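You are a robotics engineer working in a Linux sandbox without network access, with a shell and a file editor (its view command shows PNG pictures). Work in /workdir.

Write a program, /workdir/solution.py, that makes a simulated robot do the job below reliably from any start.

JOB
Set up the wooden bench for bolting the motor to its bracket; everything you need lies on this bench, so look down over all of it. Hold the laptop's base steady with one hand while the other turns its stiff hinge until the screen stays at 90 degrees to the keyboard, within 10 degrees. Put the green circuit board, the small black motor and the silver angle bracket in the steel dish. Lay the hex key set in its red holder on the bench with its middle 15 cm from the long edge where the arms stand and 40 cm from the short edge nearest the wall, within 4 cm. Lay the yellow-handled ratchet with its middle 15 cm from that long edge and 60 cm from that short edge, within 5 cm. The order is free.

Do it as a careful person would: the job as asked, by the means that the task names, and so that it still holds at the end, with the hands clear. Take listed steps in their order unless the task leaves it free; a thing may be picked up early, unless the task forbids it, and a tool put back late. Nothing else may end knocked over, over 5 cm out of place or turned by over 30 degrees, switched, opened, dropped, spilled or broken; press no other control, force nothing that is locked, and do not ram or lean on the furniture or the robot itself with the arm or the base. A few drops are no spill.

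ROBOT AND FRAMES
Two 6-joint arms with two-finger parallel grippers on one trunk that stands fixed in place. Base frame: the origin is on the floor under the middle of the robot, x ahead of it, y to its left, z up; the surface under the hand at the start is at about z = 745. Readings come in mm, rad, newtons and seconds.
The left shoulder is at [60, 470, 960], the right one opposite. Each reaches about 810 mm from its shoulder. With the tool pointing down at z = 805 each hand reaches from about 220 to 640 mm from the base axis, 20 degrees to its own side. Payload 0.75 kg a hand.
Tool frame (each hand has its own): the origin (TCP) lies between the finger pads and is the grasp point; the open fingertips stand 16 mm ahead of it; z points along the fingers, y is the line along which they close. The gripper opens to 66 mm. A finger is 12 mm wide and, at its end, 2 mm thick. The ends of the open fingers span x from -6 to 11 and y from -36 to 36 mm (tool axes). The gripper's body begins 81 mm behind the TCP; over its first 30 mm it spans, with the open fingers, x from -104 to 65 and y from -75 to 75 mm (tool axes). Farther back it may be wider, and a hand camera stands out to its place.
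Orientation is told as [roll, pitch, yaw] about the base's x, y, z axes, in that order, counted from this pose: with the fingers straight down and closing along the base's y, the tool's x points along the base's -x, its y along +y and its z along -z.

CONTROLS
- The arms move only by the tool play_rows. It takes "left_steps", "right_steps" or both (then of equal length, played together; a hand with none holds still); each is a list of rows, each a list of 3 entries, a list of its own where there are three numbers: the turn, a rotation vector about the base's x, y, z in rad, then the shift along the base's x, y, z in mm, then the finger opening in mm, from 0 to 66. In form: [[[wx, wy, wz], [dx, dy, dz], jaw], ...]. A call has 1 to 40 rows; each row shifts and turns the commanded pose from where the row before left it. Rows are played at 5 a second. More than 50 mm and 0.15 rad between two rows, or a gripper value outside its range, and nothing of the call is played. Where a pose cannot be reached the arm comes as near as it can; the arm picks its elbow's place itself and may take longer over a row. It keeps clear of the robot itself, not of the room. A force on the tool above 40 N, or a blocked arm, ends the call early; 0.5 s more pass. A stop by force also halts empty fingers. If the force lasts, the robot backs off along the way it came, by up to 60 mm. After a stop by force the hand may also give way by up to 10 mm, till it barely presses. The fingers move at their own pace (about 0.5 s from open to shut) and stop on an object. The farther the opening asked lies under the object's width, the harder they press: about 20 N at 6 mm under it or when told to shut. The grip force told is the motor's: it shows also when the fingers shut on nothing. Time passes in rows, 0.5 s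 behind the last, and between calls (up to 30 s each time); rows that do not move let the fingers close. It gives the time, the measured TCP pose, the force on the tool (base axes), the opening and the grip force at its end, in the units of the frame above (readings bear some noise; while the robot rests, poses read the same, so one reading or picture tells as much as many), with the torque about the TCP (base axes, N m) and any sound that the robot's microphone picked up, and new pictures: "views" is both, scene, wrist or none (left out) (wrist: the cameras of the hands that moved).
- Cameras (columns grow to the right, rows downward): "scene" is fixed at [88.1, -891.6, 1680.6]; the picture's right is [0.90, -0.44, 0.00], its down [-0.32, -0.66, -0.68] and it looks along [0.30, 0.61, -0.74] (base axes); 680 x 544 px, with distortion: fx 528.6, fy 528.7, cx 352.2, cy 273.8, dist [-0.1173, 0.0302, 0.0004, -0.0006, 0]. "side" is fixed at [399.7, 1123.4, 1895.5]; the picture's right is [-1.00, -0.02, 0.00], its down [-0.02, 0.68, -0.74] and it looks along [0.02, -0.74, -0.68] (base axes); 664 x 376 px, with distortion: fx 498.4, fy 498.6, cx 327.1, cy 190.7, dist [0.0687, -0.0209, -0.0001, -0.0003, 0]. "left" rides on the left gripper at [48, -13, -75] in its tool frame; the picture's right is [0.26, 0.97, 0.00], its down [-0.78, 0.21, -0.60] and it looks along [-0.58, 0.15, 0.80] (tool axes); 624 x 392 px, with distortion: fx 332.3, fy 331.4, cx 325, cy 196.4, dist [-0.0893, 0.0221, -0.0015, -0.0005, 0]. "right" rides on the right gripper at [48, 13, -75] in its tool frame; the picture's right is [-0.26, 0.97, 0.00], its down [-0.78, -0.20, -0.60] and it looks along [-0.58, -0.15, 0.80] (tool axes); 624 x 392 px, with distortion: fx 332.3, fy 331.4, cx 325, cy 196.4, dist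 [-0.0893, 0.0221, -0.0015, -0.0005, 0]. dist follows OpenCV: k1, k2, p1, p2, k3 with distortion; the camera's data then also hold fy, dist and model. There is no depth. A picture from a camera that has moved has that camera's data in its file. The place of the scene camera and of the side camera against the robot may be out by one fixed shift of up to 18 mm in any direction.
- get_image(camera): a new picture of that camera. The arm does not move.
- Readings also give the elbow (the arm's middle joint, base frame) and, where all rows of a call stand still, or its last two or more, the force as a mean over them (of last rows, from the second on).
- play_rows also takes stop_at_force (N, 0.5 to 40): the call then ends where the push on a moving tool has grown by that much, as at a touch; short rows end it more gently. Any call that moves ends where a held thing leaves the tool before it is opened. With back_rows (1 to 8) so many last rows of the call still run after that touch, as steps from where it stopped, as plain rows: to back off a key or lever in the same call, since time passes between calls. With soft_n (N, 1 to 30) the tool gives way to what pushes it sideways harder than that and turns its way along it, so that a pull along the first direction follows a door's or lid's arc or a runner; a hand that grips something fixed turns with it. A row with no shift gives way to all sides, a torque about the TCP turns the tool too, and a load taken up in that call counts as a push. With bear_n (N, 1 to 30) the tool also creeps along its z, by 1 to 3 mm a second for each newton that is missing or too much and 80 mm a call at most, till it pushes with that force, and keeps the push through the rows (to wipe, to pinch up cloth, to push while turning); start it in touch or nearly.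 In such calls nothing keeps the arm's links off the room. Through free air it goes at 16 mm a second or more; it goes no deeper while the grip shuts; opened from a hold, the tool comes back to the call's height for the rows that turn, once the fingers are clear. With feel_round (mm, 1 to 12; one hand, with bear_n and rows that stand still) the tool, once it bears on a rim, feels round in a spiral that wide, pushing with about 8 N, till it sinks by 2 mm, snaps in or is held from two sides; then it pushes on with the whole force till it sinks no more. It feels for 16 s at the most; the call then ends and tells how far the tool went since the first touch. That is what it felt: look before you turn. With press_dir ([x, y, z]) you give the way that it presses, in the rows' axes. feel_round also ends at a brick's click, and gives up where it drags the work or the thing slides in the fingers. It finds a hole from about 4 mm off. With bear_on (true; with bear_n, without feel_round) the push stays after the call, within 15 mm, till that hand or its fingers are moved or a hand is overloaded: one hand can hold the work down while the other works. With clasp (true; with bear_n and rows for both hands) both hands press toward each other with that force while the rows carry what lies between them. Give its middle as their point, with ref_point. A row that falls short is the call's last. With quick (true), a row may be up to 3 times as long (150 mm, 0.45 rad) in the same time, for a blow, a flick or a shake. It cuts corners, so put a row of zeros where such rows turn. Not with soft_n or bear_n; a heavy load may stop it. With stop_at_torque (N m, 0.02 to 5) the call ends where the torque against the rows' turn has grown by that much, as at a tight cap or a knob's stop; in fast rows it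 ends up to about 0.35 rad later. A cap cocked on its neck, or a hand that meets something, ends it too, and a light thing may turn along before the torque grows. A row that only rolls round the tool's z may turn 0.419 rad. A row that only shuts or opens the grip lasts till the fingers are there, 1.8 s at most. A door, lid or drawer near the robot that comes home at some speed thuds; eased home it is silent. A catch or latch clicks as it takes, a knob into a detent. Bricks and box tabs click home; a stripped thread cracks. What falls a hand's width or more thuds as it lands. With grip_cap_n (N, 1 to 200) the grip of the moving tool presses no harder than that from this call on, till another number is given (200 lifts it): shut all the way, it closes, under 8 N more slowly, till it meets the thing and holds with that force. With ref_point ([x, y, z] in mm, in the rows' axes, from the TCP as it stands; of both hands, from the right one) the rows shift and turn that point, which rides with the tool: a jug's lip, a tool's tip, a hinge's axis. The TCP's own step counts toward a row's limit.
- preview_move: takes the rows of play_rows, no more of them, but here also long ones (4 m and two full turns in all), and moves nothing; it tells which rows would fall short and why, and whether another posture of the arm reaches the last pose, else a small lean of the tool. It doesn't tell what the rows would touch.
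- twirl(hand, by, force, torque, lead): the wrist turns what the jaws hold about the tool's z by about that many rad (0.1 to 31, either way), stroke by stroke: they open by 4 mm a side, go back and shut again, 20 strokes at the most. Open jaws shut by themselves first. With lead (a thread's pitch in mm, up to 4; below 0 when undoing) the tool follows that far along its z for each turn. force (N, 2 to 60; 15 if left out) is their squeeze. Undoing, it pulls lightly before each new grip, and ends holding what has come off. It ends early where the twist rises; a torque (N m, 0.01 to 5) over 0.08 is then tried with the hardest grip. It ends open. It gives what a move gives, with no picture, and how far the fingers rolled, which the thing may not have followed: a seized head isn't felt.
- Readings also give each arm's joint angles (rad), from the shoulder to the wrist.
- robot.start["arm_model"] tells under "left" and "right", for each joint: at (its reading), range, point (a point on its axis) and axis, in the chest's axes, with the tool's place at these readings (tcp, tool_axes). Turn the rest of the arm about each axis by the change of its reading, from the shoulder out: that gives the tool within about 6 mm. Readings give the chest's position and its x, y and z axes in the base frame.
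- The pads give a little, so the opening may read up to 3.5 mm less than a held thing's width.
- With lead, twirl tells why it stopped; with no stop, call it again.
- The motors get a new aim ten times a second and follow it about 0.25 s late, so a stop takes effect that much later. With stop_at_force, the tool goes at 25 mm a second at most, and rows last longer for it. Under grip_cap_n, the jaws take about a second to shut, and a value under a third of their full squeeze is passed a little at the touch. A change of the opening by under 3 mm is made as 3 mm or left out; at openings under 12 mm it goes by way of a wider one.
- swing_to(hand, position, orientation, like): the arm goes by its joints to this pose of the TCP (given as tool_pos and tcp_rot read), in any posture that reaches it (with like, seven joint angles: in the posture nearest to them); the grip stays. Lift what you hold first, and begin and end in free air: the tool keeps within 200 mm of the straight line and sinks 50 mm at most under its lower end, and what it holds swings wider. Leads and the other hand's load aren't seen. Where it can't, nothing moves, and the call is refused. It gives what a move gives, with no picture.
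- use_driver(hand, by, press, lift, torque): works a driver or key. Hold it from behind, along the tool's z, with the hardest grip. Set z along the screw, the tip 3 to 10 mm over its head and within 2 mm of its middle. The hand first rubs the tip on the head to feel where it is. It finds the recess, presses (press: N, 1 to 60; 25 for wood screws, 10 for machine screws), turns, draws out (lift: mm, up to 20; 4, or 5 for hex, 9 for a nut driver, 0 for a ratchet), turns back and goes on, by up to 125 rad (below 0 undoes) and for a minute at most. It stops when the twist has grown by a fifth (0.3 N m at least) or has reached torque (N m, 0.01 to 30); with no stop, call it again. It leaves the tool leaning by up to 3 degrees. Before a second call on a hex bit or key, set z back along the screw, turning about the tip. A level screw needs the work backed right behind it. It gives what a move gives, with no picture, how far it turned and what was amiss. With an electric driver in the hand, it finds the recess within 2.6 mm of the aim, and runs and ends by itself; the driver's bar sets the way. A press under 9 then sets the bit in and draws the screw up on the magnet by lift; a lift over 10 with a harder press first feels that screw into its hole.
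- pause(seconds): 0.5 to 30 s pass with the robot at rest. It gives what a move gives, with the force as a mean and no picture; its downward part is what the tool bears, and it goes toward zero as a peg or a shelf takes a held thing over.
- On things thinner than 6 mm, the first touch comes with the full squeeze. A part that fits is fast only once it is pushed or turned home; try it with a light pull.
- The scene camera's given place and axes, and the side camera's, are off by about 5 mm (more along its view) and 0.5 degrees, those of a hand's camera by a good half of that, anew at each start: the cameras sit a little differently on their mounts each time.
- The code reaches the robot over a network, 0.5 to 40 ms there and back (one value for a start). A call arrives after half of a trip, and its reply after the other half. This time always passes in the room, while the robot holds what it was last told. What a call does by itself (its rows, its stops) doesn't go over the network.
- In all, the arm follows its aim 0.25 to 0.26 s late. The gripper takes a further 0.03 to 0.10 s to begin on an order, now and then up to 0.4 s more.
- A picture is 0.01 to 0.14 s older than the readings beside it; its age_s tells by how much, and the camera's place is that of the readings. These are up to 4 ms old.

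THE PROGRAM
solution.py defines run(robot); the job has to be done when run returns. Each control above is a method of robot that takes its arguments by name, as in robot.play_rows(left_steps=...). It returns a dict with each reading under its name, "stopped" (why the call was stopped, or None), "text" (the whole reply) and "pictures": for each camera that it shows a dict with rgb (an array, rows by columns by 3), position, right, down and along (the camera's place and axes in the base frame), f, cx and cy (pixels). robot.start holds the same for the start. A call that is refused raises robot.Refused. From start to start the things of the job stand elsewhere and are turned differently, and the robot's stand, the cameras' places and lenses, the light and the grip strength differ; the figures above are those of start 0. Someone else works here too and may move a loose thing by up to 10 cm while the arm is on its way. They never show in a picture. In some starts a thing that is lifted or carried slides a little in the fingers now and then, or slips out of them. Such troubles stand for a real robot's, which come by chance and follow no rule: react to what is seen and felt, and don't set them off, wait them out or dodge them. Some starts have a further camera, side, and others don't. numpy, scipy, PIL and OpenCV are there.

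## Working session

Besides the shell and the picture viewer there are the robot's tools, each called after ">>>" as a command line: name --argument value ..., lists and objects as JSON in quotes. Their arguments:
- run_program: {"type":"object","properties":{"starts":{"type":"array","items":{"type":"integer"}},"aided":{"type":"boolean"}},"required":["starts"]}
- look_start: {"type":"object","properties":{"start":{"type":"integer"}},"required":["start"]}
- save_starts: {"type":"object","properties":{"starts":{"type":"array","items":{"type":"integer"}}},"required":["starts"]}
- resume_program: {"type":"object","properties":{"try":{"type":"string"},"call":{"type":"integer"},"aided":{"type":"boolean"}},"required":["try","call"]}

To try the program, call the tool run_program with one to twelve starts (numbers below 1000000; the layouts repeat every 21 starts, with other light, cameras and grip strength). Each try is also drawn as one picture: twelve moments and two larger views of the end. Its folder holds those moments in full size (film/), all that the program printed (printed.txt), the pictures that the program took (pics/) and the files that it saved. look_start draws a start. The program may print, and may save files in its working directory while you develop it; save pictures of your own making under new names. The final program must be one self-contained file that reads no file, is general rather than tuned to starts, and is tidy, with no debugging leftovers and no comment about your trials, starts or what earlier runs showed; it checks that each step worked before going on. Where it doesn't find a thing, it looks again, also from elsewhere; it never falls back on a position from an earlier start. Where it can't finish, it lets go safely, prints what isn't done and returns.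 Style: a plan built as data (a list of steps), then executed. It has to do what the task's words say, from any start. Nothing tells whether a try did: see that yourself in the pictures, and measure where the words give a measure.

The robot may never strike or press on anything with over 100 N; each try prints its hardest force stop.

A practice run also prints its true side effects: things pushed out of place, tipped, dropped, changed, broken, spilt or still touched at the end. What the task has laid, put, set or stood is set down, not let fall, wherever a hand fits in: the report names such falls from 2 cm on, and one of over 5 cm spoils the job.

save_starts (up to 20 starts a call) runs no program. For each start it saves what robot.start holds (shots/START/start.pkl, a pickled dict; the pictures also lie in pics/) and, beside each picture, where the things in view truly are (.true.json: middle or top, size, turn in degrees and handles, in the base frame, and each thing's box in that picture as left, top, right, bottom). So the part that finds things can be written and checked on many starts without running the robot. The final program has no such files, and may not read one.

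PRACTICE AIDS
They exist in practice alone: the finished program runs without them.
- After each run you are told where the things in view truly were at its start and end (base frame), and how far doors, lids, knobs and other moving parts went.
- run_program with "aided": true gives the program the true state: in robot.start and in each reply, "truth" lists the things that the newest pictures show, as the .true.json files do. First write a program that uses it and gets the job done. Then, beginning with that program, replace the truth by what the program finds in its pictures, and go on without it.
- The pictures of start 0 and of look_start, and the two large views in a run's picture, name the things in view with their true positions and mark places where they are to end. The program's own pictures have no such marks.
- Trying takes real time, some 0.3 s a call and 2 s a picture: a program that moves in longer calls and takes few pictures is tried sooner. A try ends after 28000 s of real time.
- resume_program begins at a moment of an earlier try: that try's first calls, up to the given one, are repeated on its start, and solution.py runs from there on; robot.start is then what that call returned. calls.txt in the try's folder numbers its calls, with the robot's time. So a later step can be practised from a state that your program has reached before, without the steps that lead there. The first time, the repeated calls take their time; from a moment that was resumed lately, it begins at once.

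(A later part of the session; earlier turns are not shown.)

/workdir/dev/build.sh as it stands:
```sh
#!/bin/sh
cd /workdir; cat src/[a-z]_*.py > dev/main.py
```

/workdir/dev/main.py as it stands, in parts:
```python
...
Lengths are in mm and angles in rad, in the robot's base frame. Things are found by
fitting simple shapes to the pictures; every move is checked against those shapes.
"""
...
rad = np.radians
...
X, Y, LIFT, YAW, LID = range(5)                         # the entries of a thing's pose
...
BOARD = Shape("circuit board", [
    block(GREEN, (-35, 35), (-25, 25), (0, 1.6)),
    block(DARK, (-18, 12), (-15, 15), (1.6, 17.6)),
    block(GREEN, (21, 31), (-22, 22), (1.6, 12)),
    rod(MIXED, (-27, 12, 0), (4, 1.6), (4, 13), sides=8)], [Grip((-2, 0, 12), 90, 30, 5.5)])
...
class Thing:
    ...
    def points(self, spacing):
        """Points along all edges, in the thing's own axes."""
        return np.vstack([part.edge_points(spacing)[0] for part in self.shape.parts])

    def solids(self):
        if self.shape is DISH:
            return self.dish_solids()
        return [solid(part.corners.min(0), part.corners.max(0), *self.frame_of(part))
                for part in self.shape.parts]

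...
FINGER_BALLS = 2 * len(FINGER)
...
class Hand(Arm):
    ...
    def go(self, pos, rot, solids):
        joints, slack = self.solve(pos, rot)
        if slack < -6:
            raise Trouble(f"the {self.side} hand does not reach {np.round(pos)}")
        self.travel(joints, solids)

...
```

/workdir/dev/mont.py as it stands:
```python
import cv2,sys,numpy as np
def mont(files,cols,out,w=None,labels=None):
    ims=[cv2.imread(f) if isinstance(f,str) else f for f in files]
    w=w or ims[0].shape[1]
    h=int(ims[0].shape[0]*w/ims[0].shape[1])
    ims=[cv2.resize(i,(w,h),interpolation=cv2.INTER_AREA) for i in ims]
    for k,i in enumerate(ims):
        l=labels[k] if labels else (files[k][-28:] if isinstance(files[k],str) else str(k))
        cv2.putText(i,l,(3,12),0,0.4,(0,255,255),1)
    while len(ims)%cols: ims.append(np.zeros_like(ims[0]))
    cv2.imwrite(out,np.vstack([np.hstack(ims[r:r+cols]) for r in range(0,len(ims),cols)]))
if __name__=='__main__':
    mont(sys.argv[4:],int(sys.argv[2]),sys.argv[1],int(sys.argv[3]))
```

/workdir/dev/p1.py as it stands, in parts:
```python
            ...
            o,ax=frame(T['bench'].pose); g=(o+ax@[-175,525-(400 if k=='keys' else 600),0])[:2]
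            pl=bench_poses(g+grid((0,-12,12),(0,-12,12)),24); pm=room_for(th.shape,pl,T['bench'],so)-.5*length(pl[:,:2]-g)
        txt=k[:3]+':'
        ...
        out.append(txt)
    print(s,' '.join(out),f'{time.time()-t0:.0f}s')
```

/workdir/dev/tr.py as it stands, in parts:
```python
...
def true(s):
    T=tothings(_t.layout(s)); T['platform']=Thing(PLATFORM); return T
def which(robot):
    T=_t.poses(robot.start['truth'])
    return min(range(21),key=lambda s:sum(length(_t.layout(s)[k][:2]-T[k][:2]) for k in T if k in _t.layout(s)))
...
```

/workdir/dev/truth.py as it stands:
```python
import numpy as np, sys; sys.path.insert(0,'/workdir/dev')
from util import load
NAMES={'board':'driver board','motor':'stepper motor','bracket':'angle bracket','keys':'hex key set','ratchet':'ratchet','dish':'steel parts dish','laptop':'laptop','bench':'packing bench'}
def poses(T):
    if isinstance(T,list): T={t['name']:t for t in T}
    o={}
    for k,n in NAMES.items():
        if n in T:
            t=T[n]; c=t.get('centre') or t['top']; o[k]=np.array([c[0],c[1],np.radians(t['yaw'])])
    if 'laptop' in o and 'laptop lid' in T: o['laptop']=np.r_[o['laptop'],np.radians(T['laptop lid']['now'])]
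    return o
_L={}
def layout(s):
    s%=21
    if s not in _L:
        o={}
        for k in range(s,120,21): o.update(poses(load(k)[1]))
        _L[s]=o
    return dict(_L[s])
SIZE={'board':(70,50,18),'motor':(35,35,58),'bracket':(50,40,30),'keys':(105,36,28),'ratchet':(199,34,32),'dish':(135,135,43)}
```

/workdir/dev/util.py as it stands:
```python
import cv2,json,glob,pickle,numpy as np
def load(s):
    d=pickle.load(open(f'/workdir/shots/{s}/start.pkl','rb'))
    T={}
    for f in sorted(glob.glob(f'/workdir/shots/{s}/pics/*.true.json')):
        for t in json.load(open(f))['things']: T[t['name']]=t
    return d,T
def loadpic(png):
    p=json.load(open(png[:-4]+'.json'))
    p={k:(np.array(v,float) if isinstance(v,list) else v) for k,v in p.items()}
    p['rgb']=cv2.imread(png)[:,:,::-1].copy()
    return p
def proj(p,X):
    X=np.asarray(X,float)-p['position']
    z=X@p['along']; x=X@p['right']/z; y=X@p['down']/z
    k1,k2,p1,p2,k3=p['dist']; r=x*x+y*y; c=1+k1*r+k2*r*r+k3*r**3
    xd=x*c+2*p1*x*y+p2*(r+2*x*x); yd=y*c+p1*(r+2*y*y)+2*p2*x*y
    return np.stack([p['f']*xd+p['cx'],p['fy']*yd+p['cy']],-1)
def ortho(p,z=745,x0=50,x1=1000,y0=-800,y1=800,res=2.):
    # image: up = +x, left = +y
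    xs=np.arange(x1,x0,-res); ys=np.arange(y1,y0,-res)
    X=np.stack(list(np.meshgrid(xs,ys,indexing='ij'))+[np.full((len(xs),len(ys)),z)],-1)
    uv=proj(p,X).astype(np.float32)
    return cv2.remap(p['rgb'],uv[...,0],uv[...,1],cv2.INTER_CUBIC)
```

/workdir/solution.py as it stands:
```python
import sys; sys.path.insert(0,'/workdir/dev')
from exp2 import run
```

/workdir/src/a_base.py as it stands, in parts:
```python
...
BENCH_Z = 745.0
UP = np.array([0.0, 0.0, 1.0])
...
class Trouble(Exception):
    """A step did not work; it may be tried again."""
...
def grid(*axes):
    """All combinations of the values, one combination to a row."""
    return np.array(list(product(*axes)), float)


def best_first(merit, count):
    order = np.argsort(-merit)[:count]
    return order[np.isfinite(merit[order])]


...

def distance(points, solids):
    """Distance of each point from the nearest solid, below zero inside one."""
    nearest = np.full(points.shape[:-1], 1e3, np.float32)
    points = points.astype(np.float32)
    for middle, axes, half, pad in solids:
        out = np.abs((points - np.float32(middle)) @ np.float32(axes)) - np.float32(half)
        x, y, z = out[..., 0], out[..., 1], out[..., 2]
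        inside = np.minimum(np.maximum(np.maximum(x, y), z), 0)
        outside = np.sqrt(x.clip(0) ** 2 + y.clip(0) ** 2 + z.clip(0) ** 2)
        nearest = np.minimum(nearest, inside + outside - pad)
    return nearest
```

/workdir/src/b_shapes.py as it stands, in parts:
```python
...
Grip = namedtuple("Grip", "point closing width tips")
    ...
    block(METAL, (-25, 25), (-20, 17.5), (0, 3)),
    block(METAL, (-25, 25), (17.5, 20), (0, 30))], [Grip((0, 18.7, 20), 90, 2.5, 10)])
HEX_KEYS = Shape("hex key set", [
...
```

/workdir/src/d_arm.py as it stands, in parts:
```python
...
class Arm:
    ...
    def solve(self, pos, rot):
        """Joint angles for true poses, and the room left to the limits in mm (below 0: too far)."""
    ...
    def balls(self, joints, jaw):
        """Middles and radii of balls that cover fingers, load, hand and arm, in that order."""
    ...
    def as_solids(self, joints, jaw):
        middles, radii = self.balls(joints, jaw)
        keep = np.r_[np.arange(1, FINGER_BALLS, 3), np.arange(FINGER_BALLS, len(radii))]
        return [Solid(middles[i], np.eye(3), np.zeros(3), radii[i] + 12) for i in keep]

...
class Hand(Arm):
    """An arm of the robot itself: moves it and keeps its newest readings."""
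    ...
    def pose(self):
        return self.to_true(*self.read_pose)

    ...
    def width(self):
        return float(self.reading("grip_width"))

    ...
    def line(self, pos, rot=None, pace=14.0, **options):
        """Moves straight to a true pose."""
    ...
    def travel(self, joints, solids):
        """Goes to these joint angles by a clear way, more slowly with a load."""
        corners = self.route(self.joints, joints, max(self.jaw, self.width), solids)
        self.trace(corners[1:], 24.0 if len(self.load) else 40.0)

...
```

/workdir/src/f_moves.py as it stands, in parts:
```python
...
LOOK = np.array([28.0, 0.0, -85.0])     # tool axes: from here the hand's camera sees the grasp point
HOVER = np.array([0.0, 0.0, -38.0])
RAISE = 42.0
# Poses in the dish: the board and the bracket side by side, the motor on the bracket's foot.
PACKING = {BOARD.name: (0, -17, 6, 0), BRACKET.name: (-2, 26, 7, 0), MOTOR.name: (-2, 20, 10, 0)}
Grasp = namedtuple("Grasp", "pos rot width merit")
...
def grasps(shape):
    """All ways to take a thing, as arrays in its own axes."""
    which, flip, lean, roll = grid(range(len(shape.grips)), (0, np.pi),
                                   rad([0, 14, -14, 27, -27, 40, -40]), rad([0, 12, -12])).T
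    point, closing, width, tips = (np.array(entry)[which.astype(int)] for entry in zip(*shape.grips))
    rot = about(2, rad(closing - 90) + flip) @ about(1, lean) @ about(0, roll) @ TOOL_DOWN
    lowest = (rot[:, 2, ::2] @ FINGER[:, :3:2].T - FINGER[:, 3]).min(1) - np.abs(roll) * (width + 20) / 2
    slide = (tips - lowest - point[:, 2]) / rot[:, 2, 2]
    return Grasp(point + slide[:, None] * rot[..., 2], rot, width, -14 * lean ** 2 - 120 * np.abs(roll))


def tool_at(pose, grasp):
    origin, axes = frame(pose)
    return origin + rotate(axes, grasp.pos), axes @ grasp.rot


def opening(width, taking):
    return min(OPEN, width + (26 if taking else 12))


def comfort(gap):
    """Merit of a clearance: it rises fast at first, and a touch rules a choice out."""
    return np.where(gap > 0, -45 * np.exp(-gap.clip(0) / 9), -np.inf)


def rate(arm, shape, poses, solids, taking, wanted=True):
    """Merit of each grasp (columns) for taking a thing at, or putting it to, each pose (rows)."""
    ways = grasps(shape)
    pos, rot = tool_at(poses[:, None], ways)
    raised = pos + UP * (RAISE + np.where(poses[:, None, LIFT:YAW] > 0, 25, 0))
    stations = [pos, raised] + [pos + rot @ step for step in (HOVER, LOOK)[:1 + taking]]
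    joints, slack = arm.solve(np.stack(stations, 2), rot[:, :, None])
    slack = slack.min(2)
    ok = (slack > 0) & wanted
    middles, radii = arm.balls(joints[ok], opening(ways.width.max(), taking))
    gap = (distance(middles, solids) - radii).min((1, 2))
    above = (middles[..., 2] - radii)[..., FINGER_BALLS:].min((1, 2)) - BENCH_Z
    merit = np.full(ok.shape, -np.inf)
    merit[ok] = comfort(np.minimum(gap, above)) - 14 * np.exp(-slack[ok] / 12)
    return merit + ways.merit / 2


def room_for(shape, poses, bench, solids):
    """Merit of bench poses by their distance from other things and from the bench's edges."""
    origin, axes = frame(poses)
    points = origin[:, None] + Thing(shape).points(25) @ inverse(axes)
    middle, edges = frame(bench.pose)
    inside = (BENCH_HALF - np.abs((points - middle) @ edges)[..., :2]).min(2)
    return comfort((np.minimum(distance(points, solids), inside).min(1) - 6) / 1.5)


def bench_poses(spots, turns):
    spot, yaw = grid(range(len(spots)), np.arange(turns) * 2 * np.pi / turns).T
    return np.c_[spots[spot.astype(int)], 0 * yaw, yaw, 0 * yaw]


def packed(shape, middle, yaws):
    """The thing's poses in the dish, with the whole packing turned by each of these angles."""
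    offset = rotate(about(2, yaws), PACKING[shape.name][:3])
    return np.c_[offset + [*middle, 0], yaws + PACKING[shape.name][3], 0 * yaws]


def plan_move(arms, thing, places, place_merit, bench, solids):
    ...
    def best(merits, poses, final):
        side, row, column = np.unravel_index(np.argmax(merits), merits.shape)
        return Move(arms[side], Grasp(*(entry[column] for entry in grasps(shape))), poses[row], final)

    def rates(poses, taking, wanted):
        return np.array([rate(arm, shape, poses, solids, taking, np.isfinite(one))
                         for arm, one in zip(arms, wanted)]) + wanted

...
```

```bash
cd /workdir; python3 - <<'E'
s=open('src/f_moves.py').read()
a=s.index('def rate('); b=s.index('def room_for')
s=s[:a]+'''def rate(arm, shape, poses, solids, taking, wanted=0.0):
    """Merit of each grasp (columns) for taking a thing at, or putting it to, each pose (rows)."""
    ways = grasps(shape)
    pos, rot = tool_at(poses[:, None], ways)
    stations = [pos, pos + UP * raised(poses[:, None, None]), pos + rot @ HOVER, pos + rot @ LOOK]
    joints, slack = arm.solve(np.stack(stations[:3 + taking], 2), rot[:, :, None])
    slack = slack.min(2)
    merit = np.where(slack > 0, wanted + ways.merit / 2 - 14 * np.exp(-slack.clip(0) / 12), -np.inf)
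    ok = np.isfinite(merit)
    if solids and ok.any():
        middles, radii = arm.balls(joints[ok], opening(ways.width.max(), taking))
        above = (middles[..., 2] - radii)[..., FINGER_BALLS:].min((1, 2)) - BENCH_Z
        merit[ok] += comfort(np.minimum((distance(middles, solids) - radii).min((1, 2)), above))
    return merit


'''+s[b:]
s=s.replace('''def opening(''','''def raised(pose):
    """How far a thing is lifted from this pose; out of the dish it is more."""
    return np.where(pose[..., LIFT] > 0, 62.0, 42.0)


def opening(''').replace("RAISE = 42.0\n","")
a=s.index('    def rates(')
s=s[:a]+'''    def rates(poses, taking, wanted, solids=solids):
        return np.array([rate(arm, shape, poses, solids, taking, one) for arm, one in zip(arms, wanted)])

    def relays(spots, solids):
        first = rates(spots, False, take, solids)
        second = rates(spots, True, put.max(1), solids)
        return first + second.max((0, 2))[:, None]

    shape = thing.shape
    take = rates(thing.pose[None], True, (0, 0))
    put = rates(places, False, [place_merit[:, None]] * 2)
    direct = take + put
    if direct.max() < take.max() + put.max() - 22:
        spots = bench_poses(grid(np.arange(240, 441, 25), np.arange(-125, 126, 25)), 12)
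        room = room_for(shape, spots, bench, solids, 60)
        chosen = best_first(room + relays(spots, []).max((0, 2)), 24)
        relay = relays(spots[chosen], solids) + room[chosen, None]
        if relay.max(initial=-np.inf) - 20 > direct.max():
            return best(relay, spots[chosen], False)
    if not np.isfinite(direct.max()):
        raise Trouble(f"no way to reach the {shape.name} and its place")
    return best(direct, places, True)


'''
s=s.replace("def room_for(shape, poses, bench, solids):","def room_for(shape, poses, bench, solids, wanted):").replace("return comfort((np.minimum(distance(points, solids), inside).min(1) - 6) / 1.5)","return comfort((np.minimum(distance(points, solids), 3 * inside).min(1) - 6) * 20 / wanted)")
open('src/f_moves.py','w').write(s)
s=open('src/a_base.py').read()
a=s.index('def distance(')
s=s[:a]+'''def distance(points, solids, far=120.0):
    """Distance of each point from the nearest solid, below zero inside one and at most `far`."""
    flat = np.ascontiguousarray(points.reshape(-1, 3).T, np.float32)
    nearest = np.full(flat.shape[1], far, np.float32)
    for middle, axes, half, pad in solids:
        near = np.arange(flat.shape[1])
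        for k, extent in sorted(enumerate(np.abs(axes) @ half + pad + far), reverse=True):
            near = near[np.abs(flat[k, near] - middle[k]) < extent]
        out = np.abs(axes.T @ (flat[:, near] - middle[:, None])) - half[:, None]
        gap = np.minimum(out.max(0), 0) + np.sqrt((out.clip(0) ** 2).sum(0)) - pad
        nearest[near] = np.minimum(nearest[near], gap)
    return nearest.reshape(points.shape[:-1])


'''
open('src/a_base.py','w').write(s)
E
sed -i "s/room_for(th.shape,pl,T\['bench'\],so)/room_for(th.shape,pl,T['bench'],so,30)/; s/t0:.0f}s')/t0:.0f}s',flush=True)/" dev/p1.py
sh dev/build.sh; timeout 200 python3 -m cProfile -s tottime dev/p1.py 4 2>&1 | head -16 | cut -c1-170
```

```text
4 boa:L14(-1,-17) bra:R0(-2,-0)L14(-1,-41) mot:R0(-0,-0)L0(-0,-12) key:L18r(-26,-13) rat:R0(-0,-0) 12s
         574942 function calls (559912 primitive calls) in 13.134 seconds

   Ordered by: internal time

   ncalls  tottime  percall  cumtime  percall filename:lineno(function)
       45    5.011    0.111    5.529    0.123 main.py:94(distance)
       62    2.713    0.044    5.636    0.091 main.py:428(solve)
       62    1.368    0.022    1.978    0.032 main.py:415(to_read)
     1204    0.784    0.001    0.846    0.001 main.py:34(about)
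     4012    0.444    0.000    0.444    0.000 {method 'reduce' of 'numpy.ufunc' objects}
       41    0.384    0.009    0.509    0.012 main.py:448(balls)
     1644    0.211    0.000    0.211    0.000 {built-in method numpy.arange}
       62    0.201    0.003   11.997    0.194 main.py:761(rate)
     1768    0.149    0.000    0.149    0.000 _methods.py:98(_clip)
      165    0.147    0.001    0.147    0.001 shape_base.py:380(stack)
```

```bash
cd /workdir; sed -i 's/rad(\[0, 12, -12\])/rad([0])/; s/(distance(middles, solids) - radii).min((1, 2)), above/(distance(middles, solids, 90) - radii).min((1, 2)), above/' src/f_moves.py; sh dev/build.sh; (timeout 280 python3 dev/p1.py 0 1 2 3 4 5 6 7 8 9 10 > /tmp/a.txt 2>&1 & OMP_NUM_THREADS=1 timeout 280 python3 dev/p1.py 11 12 13 14 15 16 17 18 19 20 > /tmp/b.txt 2>&1; wait); cat /tmp/a.txt /tmp/b.txt | cut -c1-200
```

```text
0 boa:L14(-2,-16) bra:R40(-36,-6)L14(-2,-42) mot:R0(-2,-2)L14(-2,-13) key:L14(-2,-2) rat:R0(-2,-2) 3s
1 boa:L14(-3,-17) bra:R14(-2,-2)L14(-2,-41) mot:R14(-2,-2)L0(-2,-13) key:L0(-2,-2) rat:R0(-2,-2) 3s
2 boa:R0(-2,-2)L14(-5,-18) bra:R14(-5,-2)L27(-4,-43) mot:R0(-2,-2)L14(-2,-15) key:R14(-3,-2) rat:R0(-2,-2) 3s
3 boa:L0(-2,-17) bra:R0(-3,-2)L14(-3,-41) mot:R40(-10,-5)L14(-3,-16) key:L14(-2,-2) rat:R0(-2,-2) 3s
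4 boa:L14(-3,-17) bra:R0(-2,-2)L14(-2,-41) mot:R0(-2,-2)L0(-2,-12) key:FAIL rat:R0(-2,-2) 3s
5 boa:L14(-2,-17) bra:L14(-2,-41) mot:L27(-11,-20) key:L14(-3,-2) rat:R0(-2,-2) 1s
6 boa:L14(-12,-16) bra:L14(-2,-44) mot:L27(-3,-14) key:L14(-2,-2) rat:R14(-3,-2) 1s
7 boa:L14(-3,-17) bra:R0(-2,-2)L14(-2,-41) mot:R0(-2,-2)L0(-2,-12) key:L0(-2,-2) rat:R14(-3,-2) 3s
8 boa:L14(-4,-17) bra:R0(-2,-2)L14(-3,-41) mot:R14(-2,-2)L14(-3,-12) key:L14(-2,-3) rat:R14(-2,-2) 3s
9 boa:L14(-2,-17) bra:L14(-18,-44) mot:L14(-8,-16) key:L14(-3,-2) rat:R0(-2,-2) 1s
10 boa:L27(-11,-26) bra:R0(-2,-2)L14(-2,-41) mot:R27(-7,-3)L0(-2,-12) key:L14(-2,-2) rat:R14(-2,-2) 3s
11 boa:L14(-3,-16) bra:R27(-16,-4)L14(-2,-41) mot:R14(-2,-2)L14(-3,-16) key:L0(-2,-2) rat:R14(-2,-2) 4s
12 boa:L14(-2,-17) bra:R0(-2,-2)L14(-2,-41) mot:R27(-4,-3)L0(-2,-12) key:L0(-2,-2) rat:R27(-9,-3) 3s
13 boa:L14(-4,-16) bra:R0(-2,-2)L14(-2,-41) mot:R0(-2,-2)L14(-2,-16) key:L0(-2,-2) rat:R0(-2,-2) 3s
14 boa:L14(-3,-16) bra:L14(-3,-44) mot:R0(-2,-2)L14(-2,-16) key:L40(-34,-5) rat:R0(-2,-2) 3s
15 boa:FAIL bra:FAIL mot:L40(-22,-16) key:FAIL rat:R0(-2,-2) 1s
16 boa:L14(-2,-16) bra:L14(-2,-41) mot:R0(-2,-2)L14(-2,-16) key:L40(-10,-5) rat:R0(-2,-2) 2s
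17 boa:L27(-6,-33) bra:L14(-3,-44) mot:L14(-7,-25) key:L14(-4,-2) rat:FAIL 1s
Traceback (most recent call last):
  File "/workdir/dev/p1.py", line 17, in <module>
    try: m=plan_move(A,th,pl,pm,T['bench'],so)
                                ~^^^^^^^^^
KeyError: 'bench'
```

```bash
cd /workdir; python3 - <<'E'
s=open('src/f_moves.py').read()
s=s.replace("rad([0])","rad([0, 12, -12])")
a=s.index('def rate('); b=s.index('def room_for')
s=s[:a]+'''def rate(arm, shape, poses, solids, taking, wanted=0.0):
    """Merit of each grasp (columns) for taking a thing at, or putting it to, each pose (rows)."""
    ways = grasps(shape)
    merit = wanted + ways.merit / 2 + np.zeros((len(poses), 1))
    rows, columns = np.nonzero(np.isfinite(merit))
    pos, rot = tool_at(poses[rows], Grasp(*(entry[columns] for entry in ways)))
    stations = [pos, pos + UP * raised(poses[rows, None]), pos + rot @ HOVER, pos + rot @ LOOK]
    joints, slack = arm.solve(np.stack(stations[:3 + taking], 1), rot[:, None])
    slack = slack.min(1)
    ok = slack > 0
    merit[rows, columns] += np.where(ok, -14 * np.exp(-slack.clip(0) / 12), -np.inf)
    if solids and ok.any():
        middles, radii = arm.balls(joints[ok], opening(ways.width.max(), taking))
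        above = (middles[..., 2] - radii)[..., FINGER_BALLS:].min((1, 2)) - BENCH_Z
        gap = (distance(middles, solids, 90) - radii).min((1, 2))
        merit[rows[ok], columns[ok]] += comfort(np.minimum(gap, above))
    return merit


'''+s[b:]
s=s.replace('''        first = rates(spots, False, take, solids)
        second = rates(spots, True, put.max(1), solids)
''','''        first, second = (rates(spots, taking, np.where(far_end > far_end.max() - 14, far_end, -np.inf), solids)
                         for taking, far_end in ((False, take), (True, put.max(1))))
''')
s=s.replace("(26 if taking else 12)","(26 if taking else 9)")
open('src/f_moves.py','w').write(s)
s=open('src/b_shapes.py').read()
s=s.replace("Grip((0, 18.7, 20), 90, 2.5, 10)","Grip((0, 18.7, 23), 90, 2.5, 14)")
open('src/b_shapes.py','w').write(s)
E
sh dev/build.sh; python3 - <<'E'
import sys; sys.path.insert(0,'/workdir/dev')
from tr import *
print([s for s in range(21) if len(true(s))<9])
for s in (15,17,18): print(s,{k:[*t.pose[:2].round(),round(np.degrees(t.pose[3]))] for k,t in true(s).items()}.__repr__().replace('np.float64',''))
E
export OMP_NUM_THREADS=1; (timeout 280 python3 dev/p1.py 0 4 14  > /tmp/a.txt 2>&1 &  timeout 280 python3 dev/p1.py 15 17 19 20 > /tmp/b.txt 2>&1; wait); cat /tmp/a.txt /tmp/b.txt | cut -c1-200; python3 dev/mont.py dev/m.png 2 680 shots/15/pics/000_scene.png shots/18/pics/000_scene.png
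```

```text
[18]
15 {'board': [(490.0), (-123.0), -77], 'motor': [(343.0), (-184.0), -77], 'bracket': [(375.0), (-18.0), 22], 'keys': [(228.0), (27.0), -76], 'ratchet': [(406.0), (-514.0), 38], 'dish': [(592.0), (113.0), -5], 'laptop': [(687.0), (-221.0), -91], 'bench': [(525.0), (-175.0), 0], 'platform': [(0.0), (0.0), 0]}
17 {'board': [(392.0), (201.0), 29], 'motor': [(435.0), (-22.0), -93], 'bracket': [(486.0), (110.0), -6], 'keys': [(234.0), (104.0), -174], 'ratchet': [(629.0), (-133.0), -45], 'dish': [(329.0), (390.0), -120], 'laptop': [(641.0), (296.0), -130], 'bench': [(566.0), (177.0), 45], 'platform': [(0.0), (0.0), 0]}
18 {'board': [(368.0), (-15.0), 27], 'motor': [(313.0), (-101.0), 20], 'bracket': [(382.0), (-103.0), -53], 'keys': [(289.0), (177.0), -91], 'ratchet': [(320.0), (-318.0), 5], 'dish': [(443.0), (271.0), -123], 'laptop': [(646.0), (-160.0), -82], 'platform': [(0.0), (0.0), 0]}
0 boa:L14(-2,-14) bra:R18r(-19,-15)L14(-2,-29) mot:R0(-2,-2)L14(-2,-13) key:L14(-2,-2) rat:R0(-2,-2) 5s
4 boa:L14(-3,-15) bra:R0(-2,-2)L14(-2,-29) mot:R0(-2,-2)L0(-2,-13) key:L18r(-26,-15) rat:R0(-2,-2) 6s
14 boa:L14(-3,-14) bra:L14(-3,-30) mot:R0(-2,-2)L14(-2,-16) key:L18r(-16,-15) rat:R0(-2,-2) 6s
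15 boa:R18r(-17,-16)L27(-3,-20) bra:R14(-2,-2)L27(-3,-31) mot:FAIL key:R18r(-30,-15) rat:R0(-2,-3) 4s
17 boa:L27(-6,-29) bra:L14(-3,-29) mot:L27(-4,-15) key:L14(-4,-2) rat:FAIL 4s
19 boa:L14(-2,-14) bra:L27(-5,-35) mot:R0(-2,-2)L14(-2,-12) key:L27(-24,-5) rat:R0(-2,-2) 6s
20 boa:L0(-2,-15) bra:R0(-2,-2)L14(-2,-29) mot:R14(-3,-2)L0(-2,-12) key:L0(-2,-2) rat:R0(-2,-2) 7s
```

View /workdir/dev/m.png

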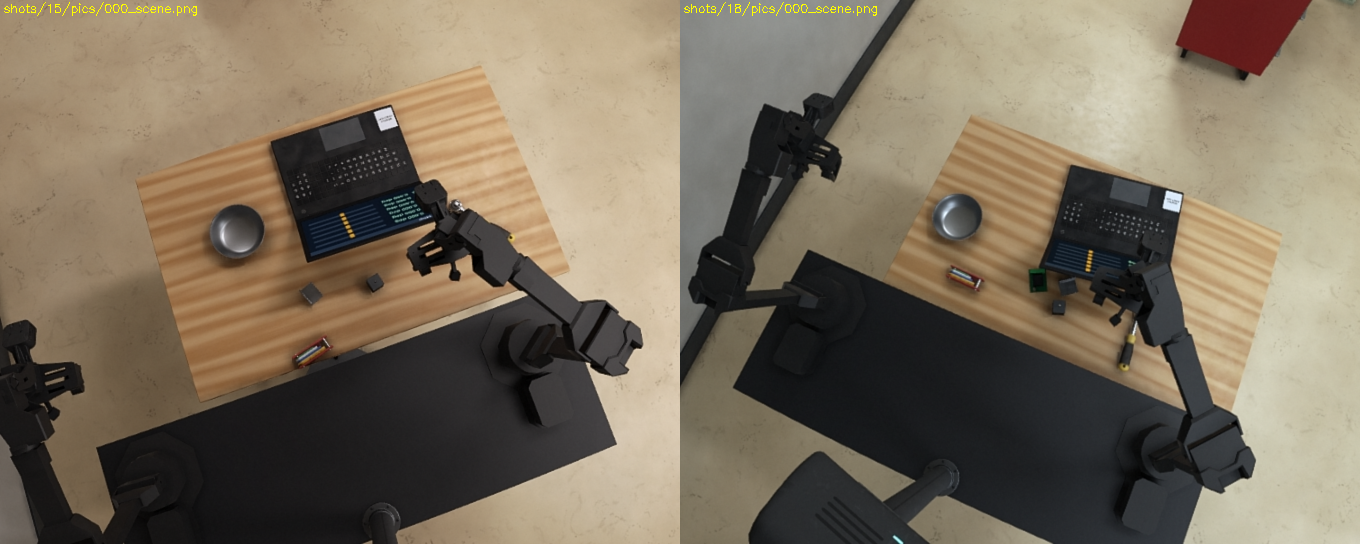

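```bash
cd /workdir; python3 - <<'E'
s=open('src/f_moves.py').read()
s=s.replace("rad([0, 12, -12])","rad([0, 12, -12, 24, -24])").replace("np.abs(roll) * (width + 20) / 2","np.abs(roll) * width / 2")
open('src/f_moves.py','w').write(s)
s=open('dev/truth.py').read()
s=s.replace("        _L[s]=o\n","        o.setdefault('bench',np.array([475.,-75,-np.pi/2]))\n        _L[s]=o\n")
open('dev/truth.py','w').write(s)
E
cat > dev/exp3.py <<'E'
from tr import *
def run(robot):
    s=which(robot); T=true(s); rd=dict(robot.start); H=[Hand(robot,'left',rd),Hand(robot,'right',rd)]; log=[]
    oth=lambda h:[o for o in H if o is not h][0]
    so=lambda *skip:[x for n,t in T.items() if n not in skip for x in t.solids()]
    env=lambda h:so()+oth(h).as_solids(oth(h).joints,oth(h).width)
    def note(tag,cam,pic,truth,err=None):
        log.append(dict(tag=tag,cam=cam,pic=pic,joints={h.side:h.joints for h in H},width={h.side:h.width for h in H},read={h.side:h.read_pose for h in H},truth=truth,err=err,layout=s))
    def shot(tag,cam,err=None):
        r=robot.get_image(camera=cam); note(tag,cam,r['pictures'][cam],r['truth'],err)
    for c in('left','right'): note('start',c,rd['pictures'][c],rd['truth'])
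    for h in H: h.travel(h.parked,env(h))
    shot('park','scene'); shot('park','side')
    for h in H:
        for k in('board','bracket','motor','keys','ratchet','dish'):
            th=T[k]; sh=BOARD if k=='dish' else th.shape; pose=th.pose if k!='dish' else packed(BOARD,th.pose[:2],np.array([s*1.]))[0]
            m=[rate(a,sh,pose[None],so(k,'bench'),True)[0] for a in H]
            if H[np.argmax([x.max() for x in m])] is not h or not np.isfinite(np.max(m)): continue
            c=m[H.index(h)].argmax(); pos,rot=tool_at(pose,Grasp(*(e[c] for e in grasps(sh)))); h.jaw=opening(sh.grips[0].width,True)
            try:
                h.go(pos+rot@LOOK,rot,env(h)); e1=h.pose[0]-pos-rot@LOOK; shot('look '+k,h.side,e1)
                if k in('board','bracket','dish') or s%2:
                    h.line(pos+rot@(HOVER-[0,0,12])); shot('hover '+k,h.side,h.pose[0]-pos-rot@(HOVER-[0,0,12])); h.line(pos+rot@LOOK)
            except Trouble as e: print(k,e)
        h.travel(h.parked,env(h))
    pickle.dump(log,open('log.pkl','wb'))
E
echo "import sys; sys.path.insert(0,'/workdir/dev')
from exp3 import run" > solution.py; sh dev/build.sh
```

```text
(no output)
```

>>> run_program --starts '[0,1,3,20,79,66,18,17,15,113,27,93]' --aided true

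```text
start 0: the program ran to its end; ended at 51 s after 20 calls; force stops 0; side effects: none; picture: runs/013_start0/film.png
truly, at the start (base frame, mm): laptop middle [671.0, -146.0, 754.0], turned -78.0 degrees; laptop lid middle [479.0, -188.0, 857.0], turned to 130.3 degrees (shut 0.0, open 135.0); driver board middle [365.0, 43.0, 754.0], turned -126.0 degrees; steel parts dish middle [535.0, 221.0, 767.0], turned -14.0 degrees; stepper motor middle [417.0, -145.0, 774.0], turned 14.0 degrees; angle bracket middle [470.0, -75.0, 760.0], turned 93.0 degrees; hex key set middle [251.0, 92.0, 759.0], turned -9.0 degrees; packing bench top [525.0, -75.0, 745.0], turned -90.0 degrees; ratchet middle [410.0, -452.0, 761.0], turned 154.0 degrees
truly, at the end (base frame, mm): laptop middle [671.0, -146.0, 754.0], turned -78.0 degrees; laptop lid middle [479.0, -188.0, 857.0], turned to 130.3 degrees (shut 0.0, open 135.0); driver board middle [365.0, 43.0, 754.0], turned -126.0 degrees; steel parts dish middle [535.0, 221.0, 767.0], turned -14.0 degrees; stepper motor middle [417.0, -145.0, 774.0], turned 14.0 degrees; angle bracket middle [470.0, -75.0, 760.0], turned 93.0 degrees; hex key set middle [251.0, 92.0, 759.0], turned -9.0 degrees; packing bench top [525.0, -75.0, 745.0], turned -90.0 degrees; ratchet middle [410.0, -452.0, 761.0], turned 154.0 degrees
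truly, parts that move: laptop lid turns from 0 (shut) to 135 (open) degrees: 130.3 at the start, 130.3 to 130.3 on the way, 130.3 at the end

start 1: the program ran to its end; ended at 69 s after 36 calls; force stops 1, the hardest at 40 N; side effects: none; picture: runs/013_start1/film.png
truly, at the start (base frame, mm): laptop middle [671.0, -120.0, 754.0], turned -124.0 degrees; laptop lid middle [508.0, -10.0, 857.0], turned to 130.3 degrees (shut 0.0, open 135.0); driver board middle [367.0, 38.0, 754.0], turned -120.0 degrees; steel parts dish middle [566.0, 217.0, 767.0], turned -175.0 degrees; stepper motor middle [276.0, -322.0, 774.0], turned -157.0 degrees; angle bracket middle [263.0, -99.0, 760.0], turned -153.0 degrees; hex key set middle [362.0, 302.0, 759.0], turned 55.0 degrees; packing bench top [525.0, -125.0, 745.0], turned -90.0 degrees; ratchet middle [356.0, -417.0, 761.0], turned 74.0 degrees
truly, at the end (base frame, mm): laptop middle [671.0, -120.0, 754.0], turned -124.0 degrees; laptop lid middle [508.0, -10.0, 857.0], turned to 130.3 degrees (shut 0.0, open 135.0); driver board middle [367.0, 38.0, 754.0], turned -120.0 degrees; steel parts dish middle [561.0, 186.0, 767.0], turned -171.0 degrees; stepper motor middle [276.0, -322.0, 774.0], turned -157.0 degrees; angle bracket middle [263.0, -99.0, 760.0], turned -153.0 degrees; hex key set middle [362.0, 302.0, 759.0], turned 55.0 degrees; packing bench top [525.0, -125.0, 745.0], turned -90.0 degrees; ratchet middle [356.0, -417.0, 761.0], turned 74.0 degrees
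truly, parts that move: laptop lid turns from 0 (shut) to 135 (open) degrees: 130.3 at the start, 130.3 to 130.3 on the way, 130.3 at the end; laptop power button slides from 0 (shut) to 2 (open) mm: -0 at the start, -0 to -0 on the way, -0 at the end
dish the left hand was stopped: stopped in row 8 (left hand): the force on the tool passed its limit at 40 N (the readings are from after the stop); the commanded pose is now the measured one

start 3: the program ran to its end; ended at 70 s after 36 calls; force stops 0; side effects: none; picture: runs/013_start3/film.png
truly, at the start (base frame, mm): laptop middle [695.0, -172.0, 754.0], turned -8.0 degrees; laptop lid middle [667.0, -367.0, 857.0], turned to 130.3 degrees (shut 0.0, open 135.0); driver board middle [402.0, 41.0, 754.0], turned -158.0 degrees; steel parts dish middle [391.0, 235.0, 767.0], turned -157.0 degrees; stepper motor middle [459.0, -267.0, 774.0], turned 68.0 degrees; angle bracket middle [450.0, -91.0, 760.0], turned -25.0 degrees; hex key set middle [274.0, 43.0, 759.0], turned -154.0 degrees; packing bench top [525.0, -125.0, 745.0], turned -90.0 degrees; ratchet middle [475.0, -532.0, 761.0], turned -70.0 degrees
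truly, at the end (base frame, mm): laptop middle [695.0, -172.0, 754.0], turned -8.0 degrees; laptop lid middle [667.0, -367.0, 857.0], turned to 130.3 degrees (shut 0.0, open 135.0); driver board middle [402.0, 41.0, 754.0], turned -158.0 degrees; steel parts dish middle [391.0, 235.0, 767.0], turned -157.0 degrees; stepper motor middle [459.0, -267.0, 774.0], turned 68.0 degrees; angle bracket middle [450.0, -91.0, 760.0], turned -25.0 degrees; hex key set middle [274.0, 43.0, 759.0], turned -154.0 degrees; packing bench top [525.0, -125.0, 745.0], turned -90.0 degrees; ratchet middle [475.0, -532.0, 761.0], turned -70.0 degrees
truly, parts that move: laptop lid turns from 0 (shut) to 135 (open) degrees: 130.3 at the start, 130.3 to 130.3 on the way, 130.3 at the end; laptop power button slides from 0 (shut) to 2 (open) mm: -0 at the start, -0 to -0 on the way, -0 at the end

start 20: the program ran to its end; ended at 73 s after 28 calls; force stops 0; side effects: none; picture: runs/013_start20/film.png
truly, at the start (base frame, mm): laptop middle [668.0, -114.0, 754.0], turned -72.0 degrees; laptop lid middle [481.0, -174.0, 857.0], turned to 130.3 degrees (shut 0.0, open 135.0); driver board middle [345.0, 40.0, 754.0], turned -51.0 degrees; steel parts dish middle [455.0, 218.0, 767.0], turned 115.0 degrees; stepper motor middle [223.0, -161.0, 774.0], turned -87.0 degrees; angle bracket middle [309.0, -174.0, 760.0], turned 141.0 degrees; hex key set middle [294.0, 307.0, 759.0], turned -5.0 degrees; packing bench top [475.0, -125.0, 745.0], turned -90.0 degrees; ratchet middle [390.0, -429.0, 761.0], turned 33.0 degrees
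truly, at the end (base frame, mm): laptop middle [668.0, -114.0, 754.0], turned -72.0 degrees; laptop lid middle [481.0, -174.0, 857.0], turned to 130.3 degrees (shut 0.0, open 135.0); driver board middle [345.0, 40.0, 754.0], turned -51.0 degrees; steel parts dish middle [455.0, 218.0, 767.0], turned 115.0 degrees; stepper motor middle [223.0, -161.0, 774.0], turned -87.0 degrees; angle bracket middle [309.0, -174.0, 760.0], turned 141.0 degrees; hex key set middle [294.0, 307.0, 759.0], turned -5.0 degrees; packing bench top [475.0, -125.0, 745.0], turned -90.0 degrees; ratchet middle [390.0, -429.0, 761.0], turned 33.0 degrees
truly, parts that move: laptop lid turns from 0 (shut) to 135 (open) degrees: 130.3 at the start, 130.3 to 130.3 on the way, 130.3 at the end

start 79: the program ran to its end; ended at 53 s after 27 calls; force stops 0; side effects: none; picture: runs/013_start79/film.png
truly, at the start (base frame, mm): laptop middle [634.0, -66.0, 754.0], turned -8.0 degrees; laptop lid middle [608.0, -261.0, 857.0], turned to 130.3 degrees (shut 0.0, open 135.0); driver board middle [356.0, 105.0, 754.0], turned -30.0 degrees; steel parts dish middle [441.0, 320.0, 767.0], turned 70.0 degrees; stepper motor middle [286.0, -231.0, 774.0], turned 9.0 degrees; angle bracket middle [252.0, 11.0, 760.0], turned -9.0 degrees; hex key set middle [252.0, 293.0, 759.0], turned -114.0 degrees; packing bench top [475.0, -25.0, 745.0], turned -90.0 degrees; ratchet middle [438.0, -414.0, 761.0], turned 122.0 degrees; laptop power button middle [472.0, -145.0, 764.0], slid to -0.0 (shut 0.0, open 2.0)
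truly, at the end (base frame, mm): laptop middle [634.0, -66.0, 754.0], turned -8.0 degrees; laptop lid middle [608.0, -261.0, 857.0], turned to 130.3 degrees (shut 0.0, open 135.0); driver board middle [356.0, 105.0, 754.0], turned -30.0 degrees; steel parts dish middle [441.0, 320.0, 767.0], turned 70.0 degrees; stepper motor middle [286.0, -231.0, 774.0], turned 9.0 degrees; angle bracket middle [252.0, 11.0, 760.0], turned -9.0 degrees; hex key set middle [252.0, 293.0, 759.0], turned -114.0 degrees; packing bench top [475.0, -25.0, 745.0], turned -90.0 degrees; ratchet middle [438.0, -414.0, 761.0], turned 122.0 degrees
truly, parts that move: laptop lid turns from 0 (shut) to 135 (open) degrees: 130.3 at the start, 130.3 to 130.3 on the way, 130.3 at the end; laptop power button slides from 0 (shut) to 2 (open) mm: -0 at the start, -0 to -0 on the way, -0 at the end

start 66: the program ran to its end; ended at 70 s after 36 calls; force stops 0; side effects: none; picture: runs/013_start66/film.png
truly, at the start (base frame, mm): laptop middle [695.0, -172.0, 754.0], turned -8.0 degrees; laptop lid middle [667.0, -367.0, 857.0], turned to 130.3 degrees (shut 0.0, open 135.0); driver board middle [402.0, 41.0, 754.0], turned -158.0 degrees; steel parts dish middle [391.0, 235.0, 767.0], turned -157.0 degrees; stepper motor middle [459.0, -267.0, 774.0], turned 68.0 degrees; angle bracket middle [450.0, -91.0, 760.0], turned -25.0 degrees; hex key set middle [274.0, 43.0, 759.0], turned -154.0 degrees; packing bench top [525.0, -125.0, 745.0], turned -90.0 degrees; ratchet middle [475.0, -532.0, 761.0], turned -70.0 degrees
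truly, at the end (base frame, mm): laptop middle [695.0, -172.0, 754.0], turned -8.0 degrees; laptop lid middle [667.0, -367.0, 857.0], turned to 130.3 degrees (shut 0.0, open 135.0); driver board middle [402.0, 41.0, 754.0], turned -158.0 degrees; steel parts dish middle [391.0, 235.0, 767.0], turned -157.0 degrees; stepper motor middle [459.0, -267.0, 774.0], turned 68.0 degrees; angle bracket middle [450.0, -91.0, 760.0], turned -25.0 degrees; hex key set middle [274.0, 43.0, 759.0], turned -154.0 degrees; packing bench top [525.0, -125.0, 745.0], turned -90.0 degrees; ratchet middle [475.0, -532.0, 761.0], turned -70.0 degrees
truly, parts that move: laptop lid turns from 0 (shut) to 135 (open) degrees: 130.3 at the start, 130.3 to 130.3 on the way, 130.3 at the end; laptop power button slides from 0 (shut) to 2 (open) mm: -0 at the start, -0 to -0 on the way, -0 at the end

start 18: the program ran to its end; ended at 45 s after 22 calls; force stops 0; side effects: none; picture: runs/013_start18/film.png
truly, at the start (base frame, mm): laptop middle [646.0, -160.0, 754.0], turned -82.0 degrees; laptop lid middle [451.0, -187.0, 857.0], turned to 130.3 degrees (shut 0.0, open 135.0); driver board middle [368.0, -15.0, 754.0], turned 27.0 degrees; steel parts dish middle [443.0, 271.0, 767.0], turned -123.0 degrees; stepper motor middle [313.0, -101.0, 774.0], turned 20.0 degrees; angle bracket middle [382.0, -103.0, 760.0], turned -53.0 degrees; hex key set middle [289.0, 177.0, 759.0], turned -91.0 degrees; ratchet middle [320.0, -318.0, 761.0], turned 5.0 degrees
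truly, at the end (base frame, mm): laptop middle [646.0, -160.0, 754.0], turned -82.0 degrees; laptop lid middle [451.0, -187.0, 857.0], turned to 130.3 degrees (shut 0.0, open 135.0); driver board middle [368.0, -15.0, 754.0], turned 27.0 degrees; steel parts dish middle [443.0, 271.0, 767.0], turned -123.0 degrees; stepper motor middle [313.0, -101.0, 774.0], turned 20.0 degrees; angle bracket middle [382.0, -103.0, 760.0], turned -53.0 degrees; hex key set middle [289.0, 177.0, 759.0], turned -91.0 degrees; packing bench top [475.0, -125.0, 745.0], turned -90.0 degrees; ratchet middle [320.0, -318.0, 761.0], turned 5.0 degrees
truly, parts that move: laptop lid turns from 0 (shut) to 135 (open) degrees: 130.3 at the start, 130.3 to 130.3 on the way, 130.3 at the end

start 17: the program ran to its end; ended at 82 s after 37 calls; force stops 0; side effects: none; picture: runs/013_start17/film.png
truly, at the start (base frame, mm): laptop middle [641.0, 296.0, 754.0], turned -130.0 degrees; laptop lid middle [489.0, 421.0, 857.0], turned to 130.3 degrees (shut 0.0, open 135.0); driver board middle [392.0, 201.0, 754.0], turned 29.0 degrees; steel parts dish middle [329.0, 390.0, 767.0], turned -120.0 degrees; stepper motor middle [435.0, -22.0, 774.0], turned -93.0 degrees; angle bracket middle [486.0, 110.0, 760.0], turned -6.0 degrees; hex key set middle [234.0, 104.0, 759.0], turned -174.0 degrees; packing bench top [566.0, 177.0, 745.0], turned -45.0 degrees; ratchet middle [629.0, -133.0, 761.0], turned -45.0 degrees
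truly, at the end (base frame, mm): laptop middle [641.0, 296.0, 754.0], turned -130.0 degrees; laptop lid middle [489.0, 421.0, 857.0], turned to 130.3 degrees (shut 0.0, open 135.0); driver board middle [333.0, 271.0, 754.0], turned 29.0 degrees; steel parts dish middle [329.0, 390.0, 767.0], turned -120.0 degrees; stepper motor middle [435.0, -22.0, 774.0], turned -93.0 degrees; angle bracket middle [486.0, 110.0, 760.0], turned -6.0 degrees; hex key set middle [234.0, 104.0, 759.0], turned -174.0 degrees; packing bench top [566.0, 177.0, 745.0], turned -45.0 degrees; ratchet middle [629.0, -133.0, 761.0], turned -45.0 degrees
truly, parts that move: laptop lid turns from 0 (shut) to 135 (open) degrees: 130.3 at the start, 130.3 to 130.3 on the way, 130.3 at the end; laptop power button slides from 0 (shut) to 2 (open) mm: -0 at the start, -0 to -0 on the way, -0 at the end

start 15: the program ran to its end; ended at 69 s after 32 calls; force stops 0; side effects: none; picture: runs/013_start15/film.png
truly, at the start (base frame, mm): laptop middle [687.0, -221.0, 754.0], turned -91.0 degrees; laptop lid middle [490.0, -217.0, 857.0], turned to 130.3 degrees (shut 0.0, open 135.0); driver board middle [490.0, -123.0, 754.0], turned -77.0 degrees; steel parts dish middle [592.0, 113.0, 767.0], turned -5.0 degrees; stepper motor middle [343.0, -184.0, 774.0], turned -77.0 degrees; angle bracket middle [375.0, -18.0, 760.0], turned 22.0 degrees; hex key set middle [228.0, 27.0, 759.0], turned -76.0 degrees; packing bench top [525.0, -175.0, 745.0], turned -90.0 degrees; ratchet middle [406.0, -514.0, 761.0], turned 38.0 degrees
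truly, at the end (base frame, mm): laptop middle [687.0, -221.0, 754.0], turned -91.0 degrees; laptop lid middle [490.0, -217.0, 857.0], turned to 130.3 degrees (shut 0.0, open 135.0); driver board middle [490.0, -123.0, 754.0], turned -77.0 degrees; steel parts dish middle [592.0, 113.0, 767.0], turned -5.0 degrees; stepper motor middle [343.0, -184.0, 774.0], turned -77.0 degrees; angle bracket middle [375.0, -18.0, 760.0], turned 22.0 degrees; hex key set middle [228.0, 27.0, 759.0], turned -76.0 degrees; ratchet middle [406.0, -514.0, 761.0], turned 38.0 degrees
truly, parts that move: laptop lid turns from 0 (shut) to 135 (open) degrees: 130.3 at the start, 130.3 to 130.3 on the way, 130.3 at the end

start 113: the program ran to its end; ended at 56 s after 25 calls; force stops 0; side effects: none; picture: runs/013_start113/film.png
truly, at the start (base frame, mm): laptop middle [702.0, -234.0, 754.0], turned -93.0 degrees; laptop lid middle [506.0, -223.0, 857.0], turned to 130.3 degrees (shut 0.0, open 135.0); driver board middle [418.0, -27.0, 754.0], turned 92.0 degrees; steel parts dish middle [430.0, 197.0, 767.0], turned -10.0 degrees; stepper motor middle [479.0, -345.0, 774.0], turned 59.0 degrees; angle bracket middle [354.0, -226.0, 760.0], turned 48.0 degrees; hex key set middle [289.0, 110.0, 759.0], turned 111.0 degrees; ratchet middle [299.0, -422.0, 761.0], turned -56.0 degrees
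truly, at the end (base frame, mm): laptop middle [702.0, -234.0, 754.0], turned -93.0 degrees; laptop lid middle [506.0, -223.0, 857.0], turned to 130.3 degrees (shut 0.0, open 135.0); driver board middle [418.0, -27.0, 754.0], turned 92.0 degrees; steel parts dish middle [430.0, 197.0, 767.0], turned -10.0 degrees; stepper motor middle [479.0, -345.0, 774.0], turned 59.0 degrees; angle bracket middle [354.0, -226.0, 760.0], turned 48.0 degrees; hex key set middle [289.0, 110.0, 759.0], turned 111.0 degrees; packing bench top [525.0, -175.0, 745.0], turned -90.0 degrees; ratchet middle [299.0, -422.0, 761.0], turned -56.0 degrees
truly, parts that move: laptop lid turns from 0 (shut) to 135 (open) degrees: 130.3 at the start, 130.3 to 130.3 on the way, 130.3 at the end

start 27: the program ran to its end; ended at 46 s after 20 calls; force stops 0; side effects: none; picture: runs/013_start27/film.png
truly, at the start (base frame, mm): laptop middle [606.0, -140.0, 754.0], turned -90.0 degrees; laptop lid middle [409.0, -141.0, 857.0], turned to 130.3 degrees (shut 0.0, open 135.0); driver board middle [288.0, 7.0, 754.0], turned 90.0 degrees; steel parts dish middle [481.0, 279.0, 767.0], turned 2.0 degrees; stepper motor middle [331.0, -82.0, 774.0], turned -132.0 degrees; angle bracket middle [358.0, 11.0, 760.0], turned 2.0 degrees; hex key set middle [265.0, 230.0, 759.0], turned 175.0 degrees; packing bench top [525.0, -75.0, 745.0], turned -90.0 degrees; ratchet middle [394.0, -325.0, 761.0], turned 65.0 degrees
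truly, at the end (base frame, mm): laptop middle [606.0, -140.0, 754.0], turned -90.0 degrees; laptop lid middle [409.0, -141.0, 857.0], turned to 130.3 degrees (shut 0.0, open 135.0); driver board middle [288.0, 7.0, 754.0], turned 90.0 degrees; steel parts dish middle [481.0, 279.0, 767.0], turned 2.0 degrees; stepper motor middle [331.0, -82.0, 774.0], turned -132.0 degrees; angle bracket middle [358.0, 11.0, 760.0], turned 2.0 degrees; hex key set middle [265.0, 230.0, 759.0], turned 175.0 degrees; packing bench top [525.0, -75.0, 745.0], turned -90.0 degrees; ratchet middle [394.0, -325.0, 761.0], turned 65.0 degrees
truly, parts that move: laptop lid turns from 0 (shut) to 135 (open) degrees: 130.3 at the start, 130.3 to 130.3 on the way, 130.3 at the end; laptop power button slides from 0 (shut) to 2 (open) mm: -0 at the start, -0 to -0 on the way, -0 at the end

start 93: the program ran to its end; ended at 65 s after 36 calls; force stops 0; side effects: none; picture: runs/013_start93/film.png
truly, at the start (base frame, mm): laptop middle [647.0, 103.0, 754.0], turned -8.0 degrees; laptop lid middle [621.0, -92.0, 857.0], turned to 130.3 degrees (shut 0.0, open 135.0); driver board middle [293.0, 289.0, 754.0], turned -25.0 degrees; steel parts dish middle [461.0, 428.0, 767.0], turned 164.0 degrees; stepper motor middle [270.0, -109.0, 774.0], turned -16.0 degrees; angle bracket middle [225.0, 86.0, 760.0], turned 166.0 degrees; hex key set middle [286.0, 430.0, 759.0], turned -97.0 degrees; packing bench top [475.0, 75.0, 745.0], turned -90.0 degrees; ratchet middle [488.0, -273.0, 761.0], turned 3.0 degrees
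truly, at the end (base frame, mm): laptop middle [647.0, 103.0, 754.0], turned -8.0 degrees; laptop lid middle [621.0, -92.0, 857.0], turned to 130.3 degrees (shut 0.0, open 135.0); driver board middle [293.0, 289.0, 754.0], turned -25.0 degrees; steel parts dish middle [461.0, 428.0, 767.0], turned 164.0 degrees; stepper motor middle [270.0, -109.0, 774.0], turned -16.0 degrees; angle bracket middle [225.0, 86.0, 760.0], turned 166.0 degrees; hex key set middle [286.0, 430.0, 759.0], turned -97.0 degrees; packing bench top [475.0, 75.0, 745.0], turned -90.0 degrees; ratchet middle [488.0, -273.0, 761.0], turned 3.0 degrees
truly, parts that move: laptop lid turns from 0 (shut) to 135 (open) degrees: 130.3 at the start, 130.3 to 130.3 on the way, 130.3 at the end
```

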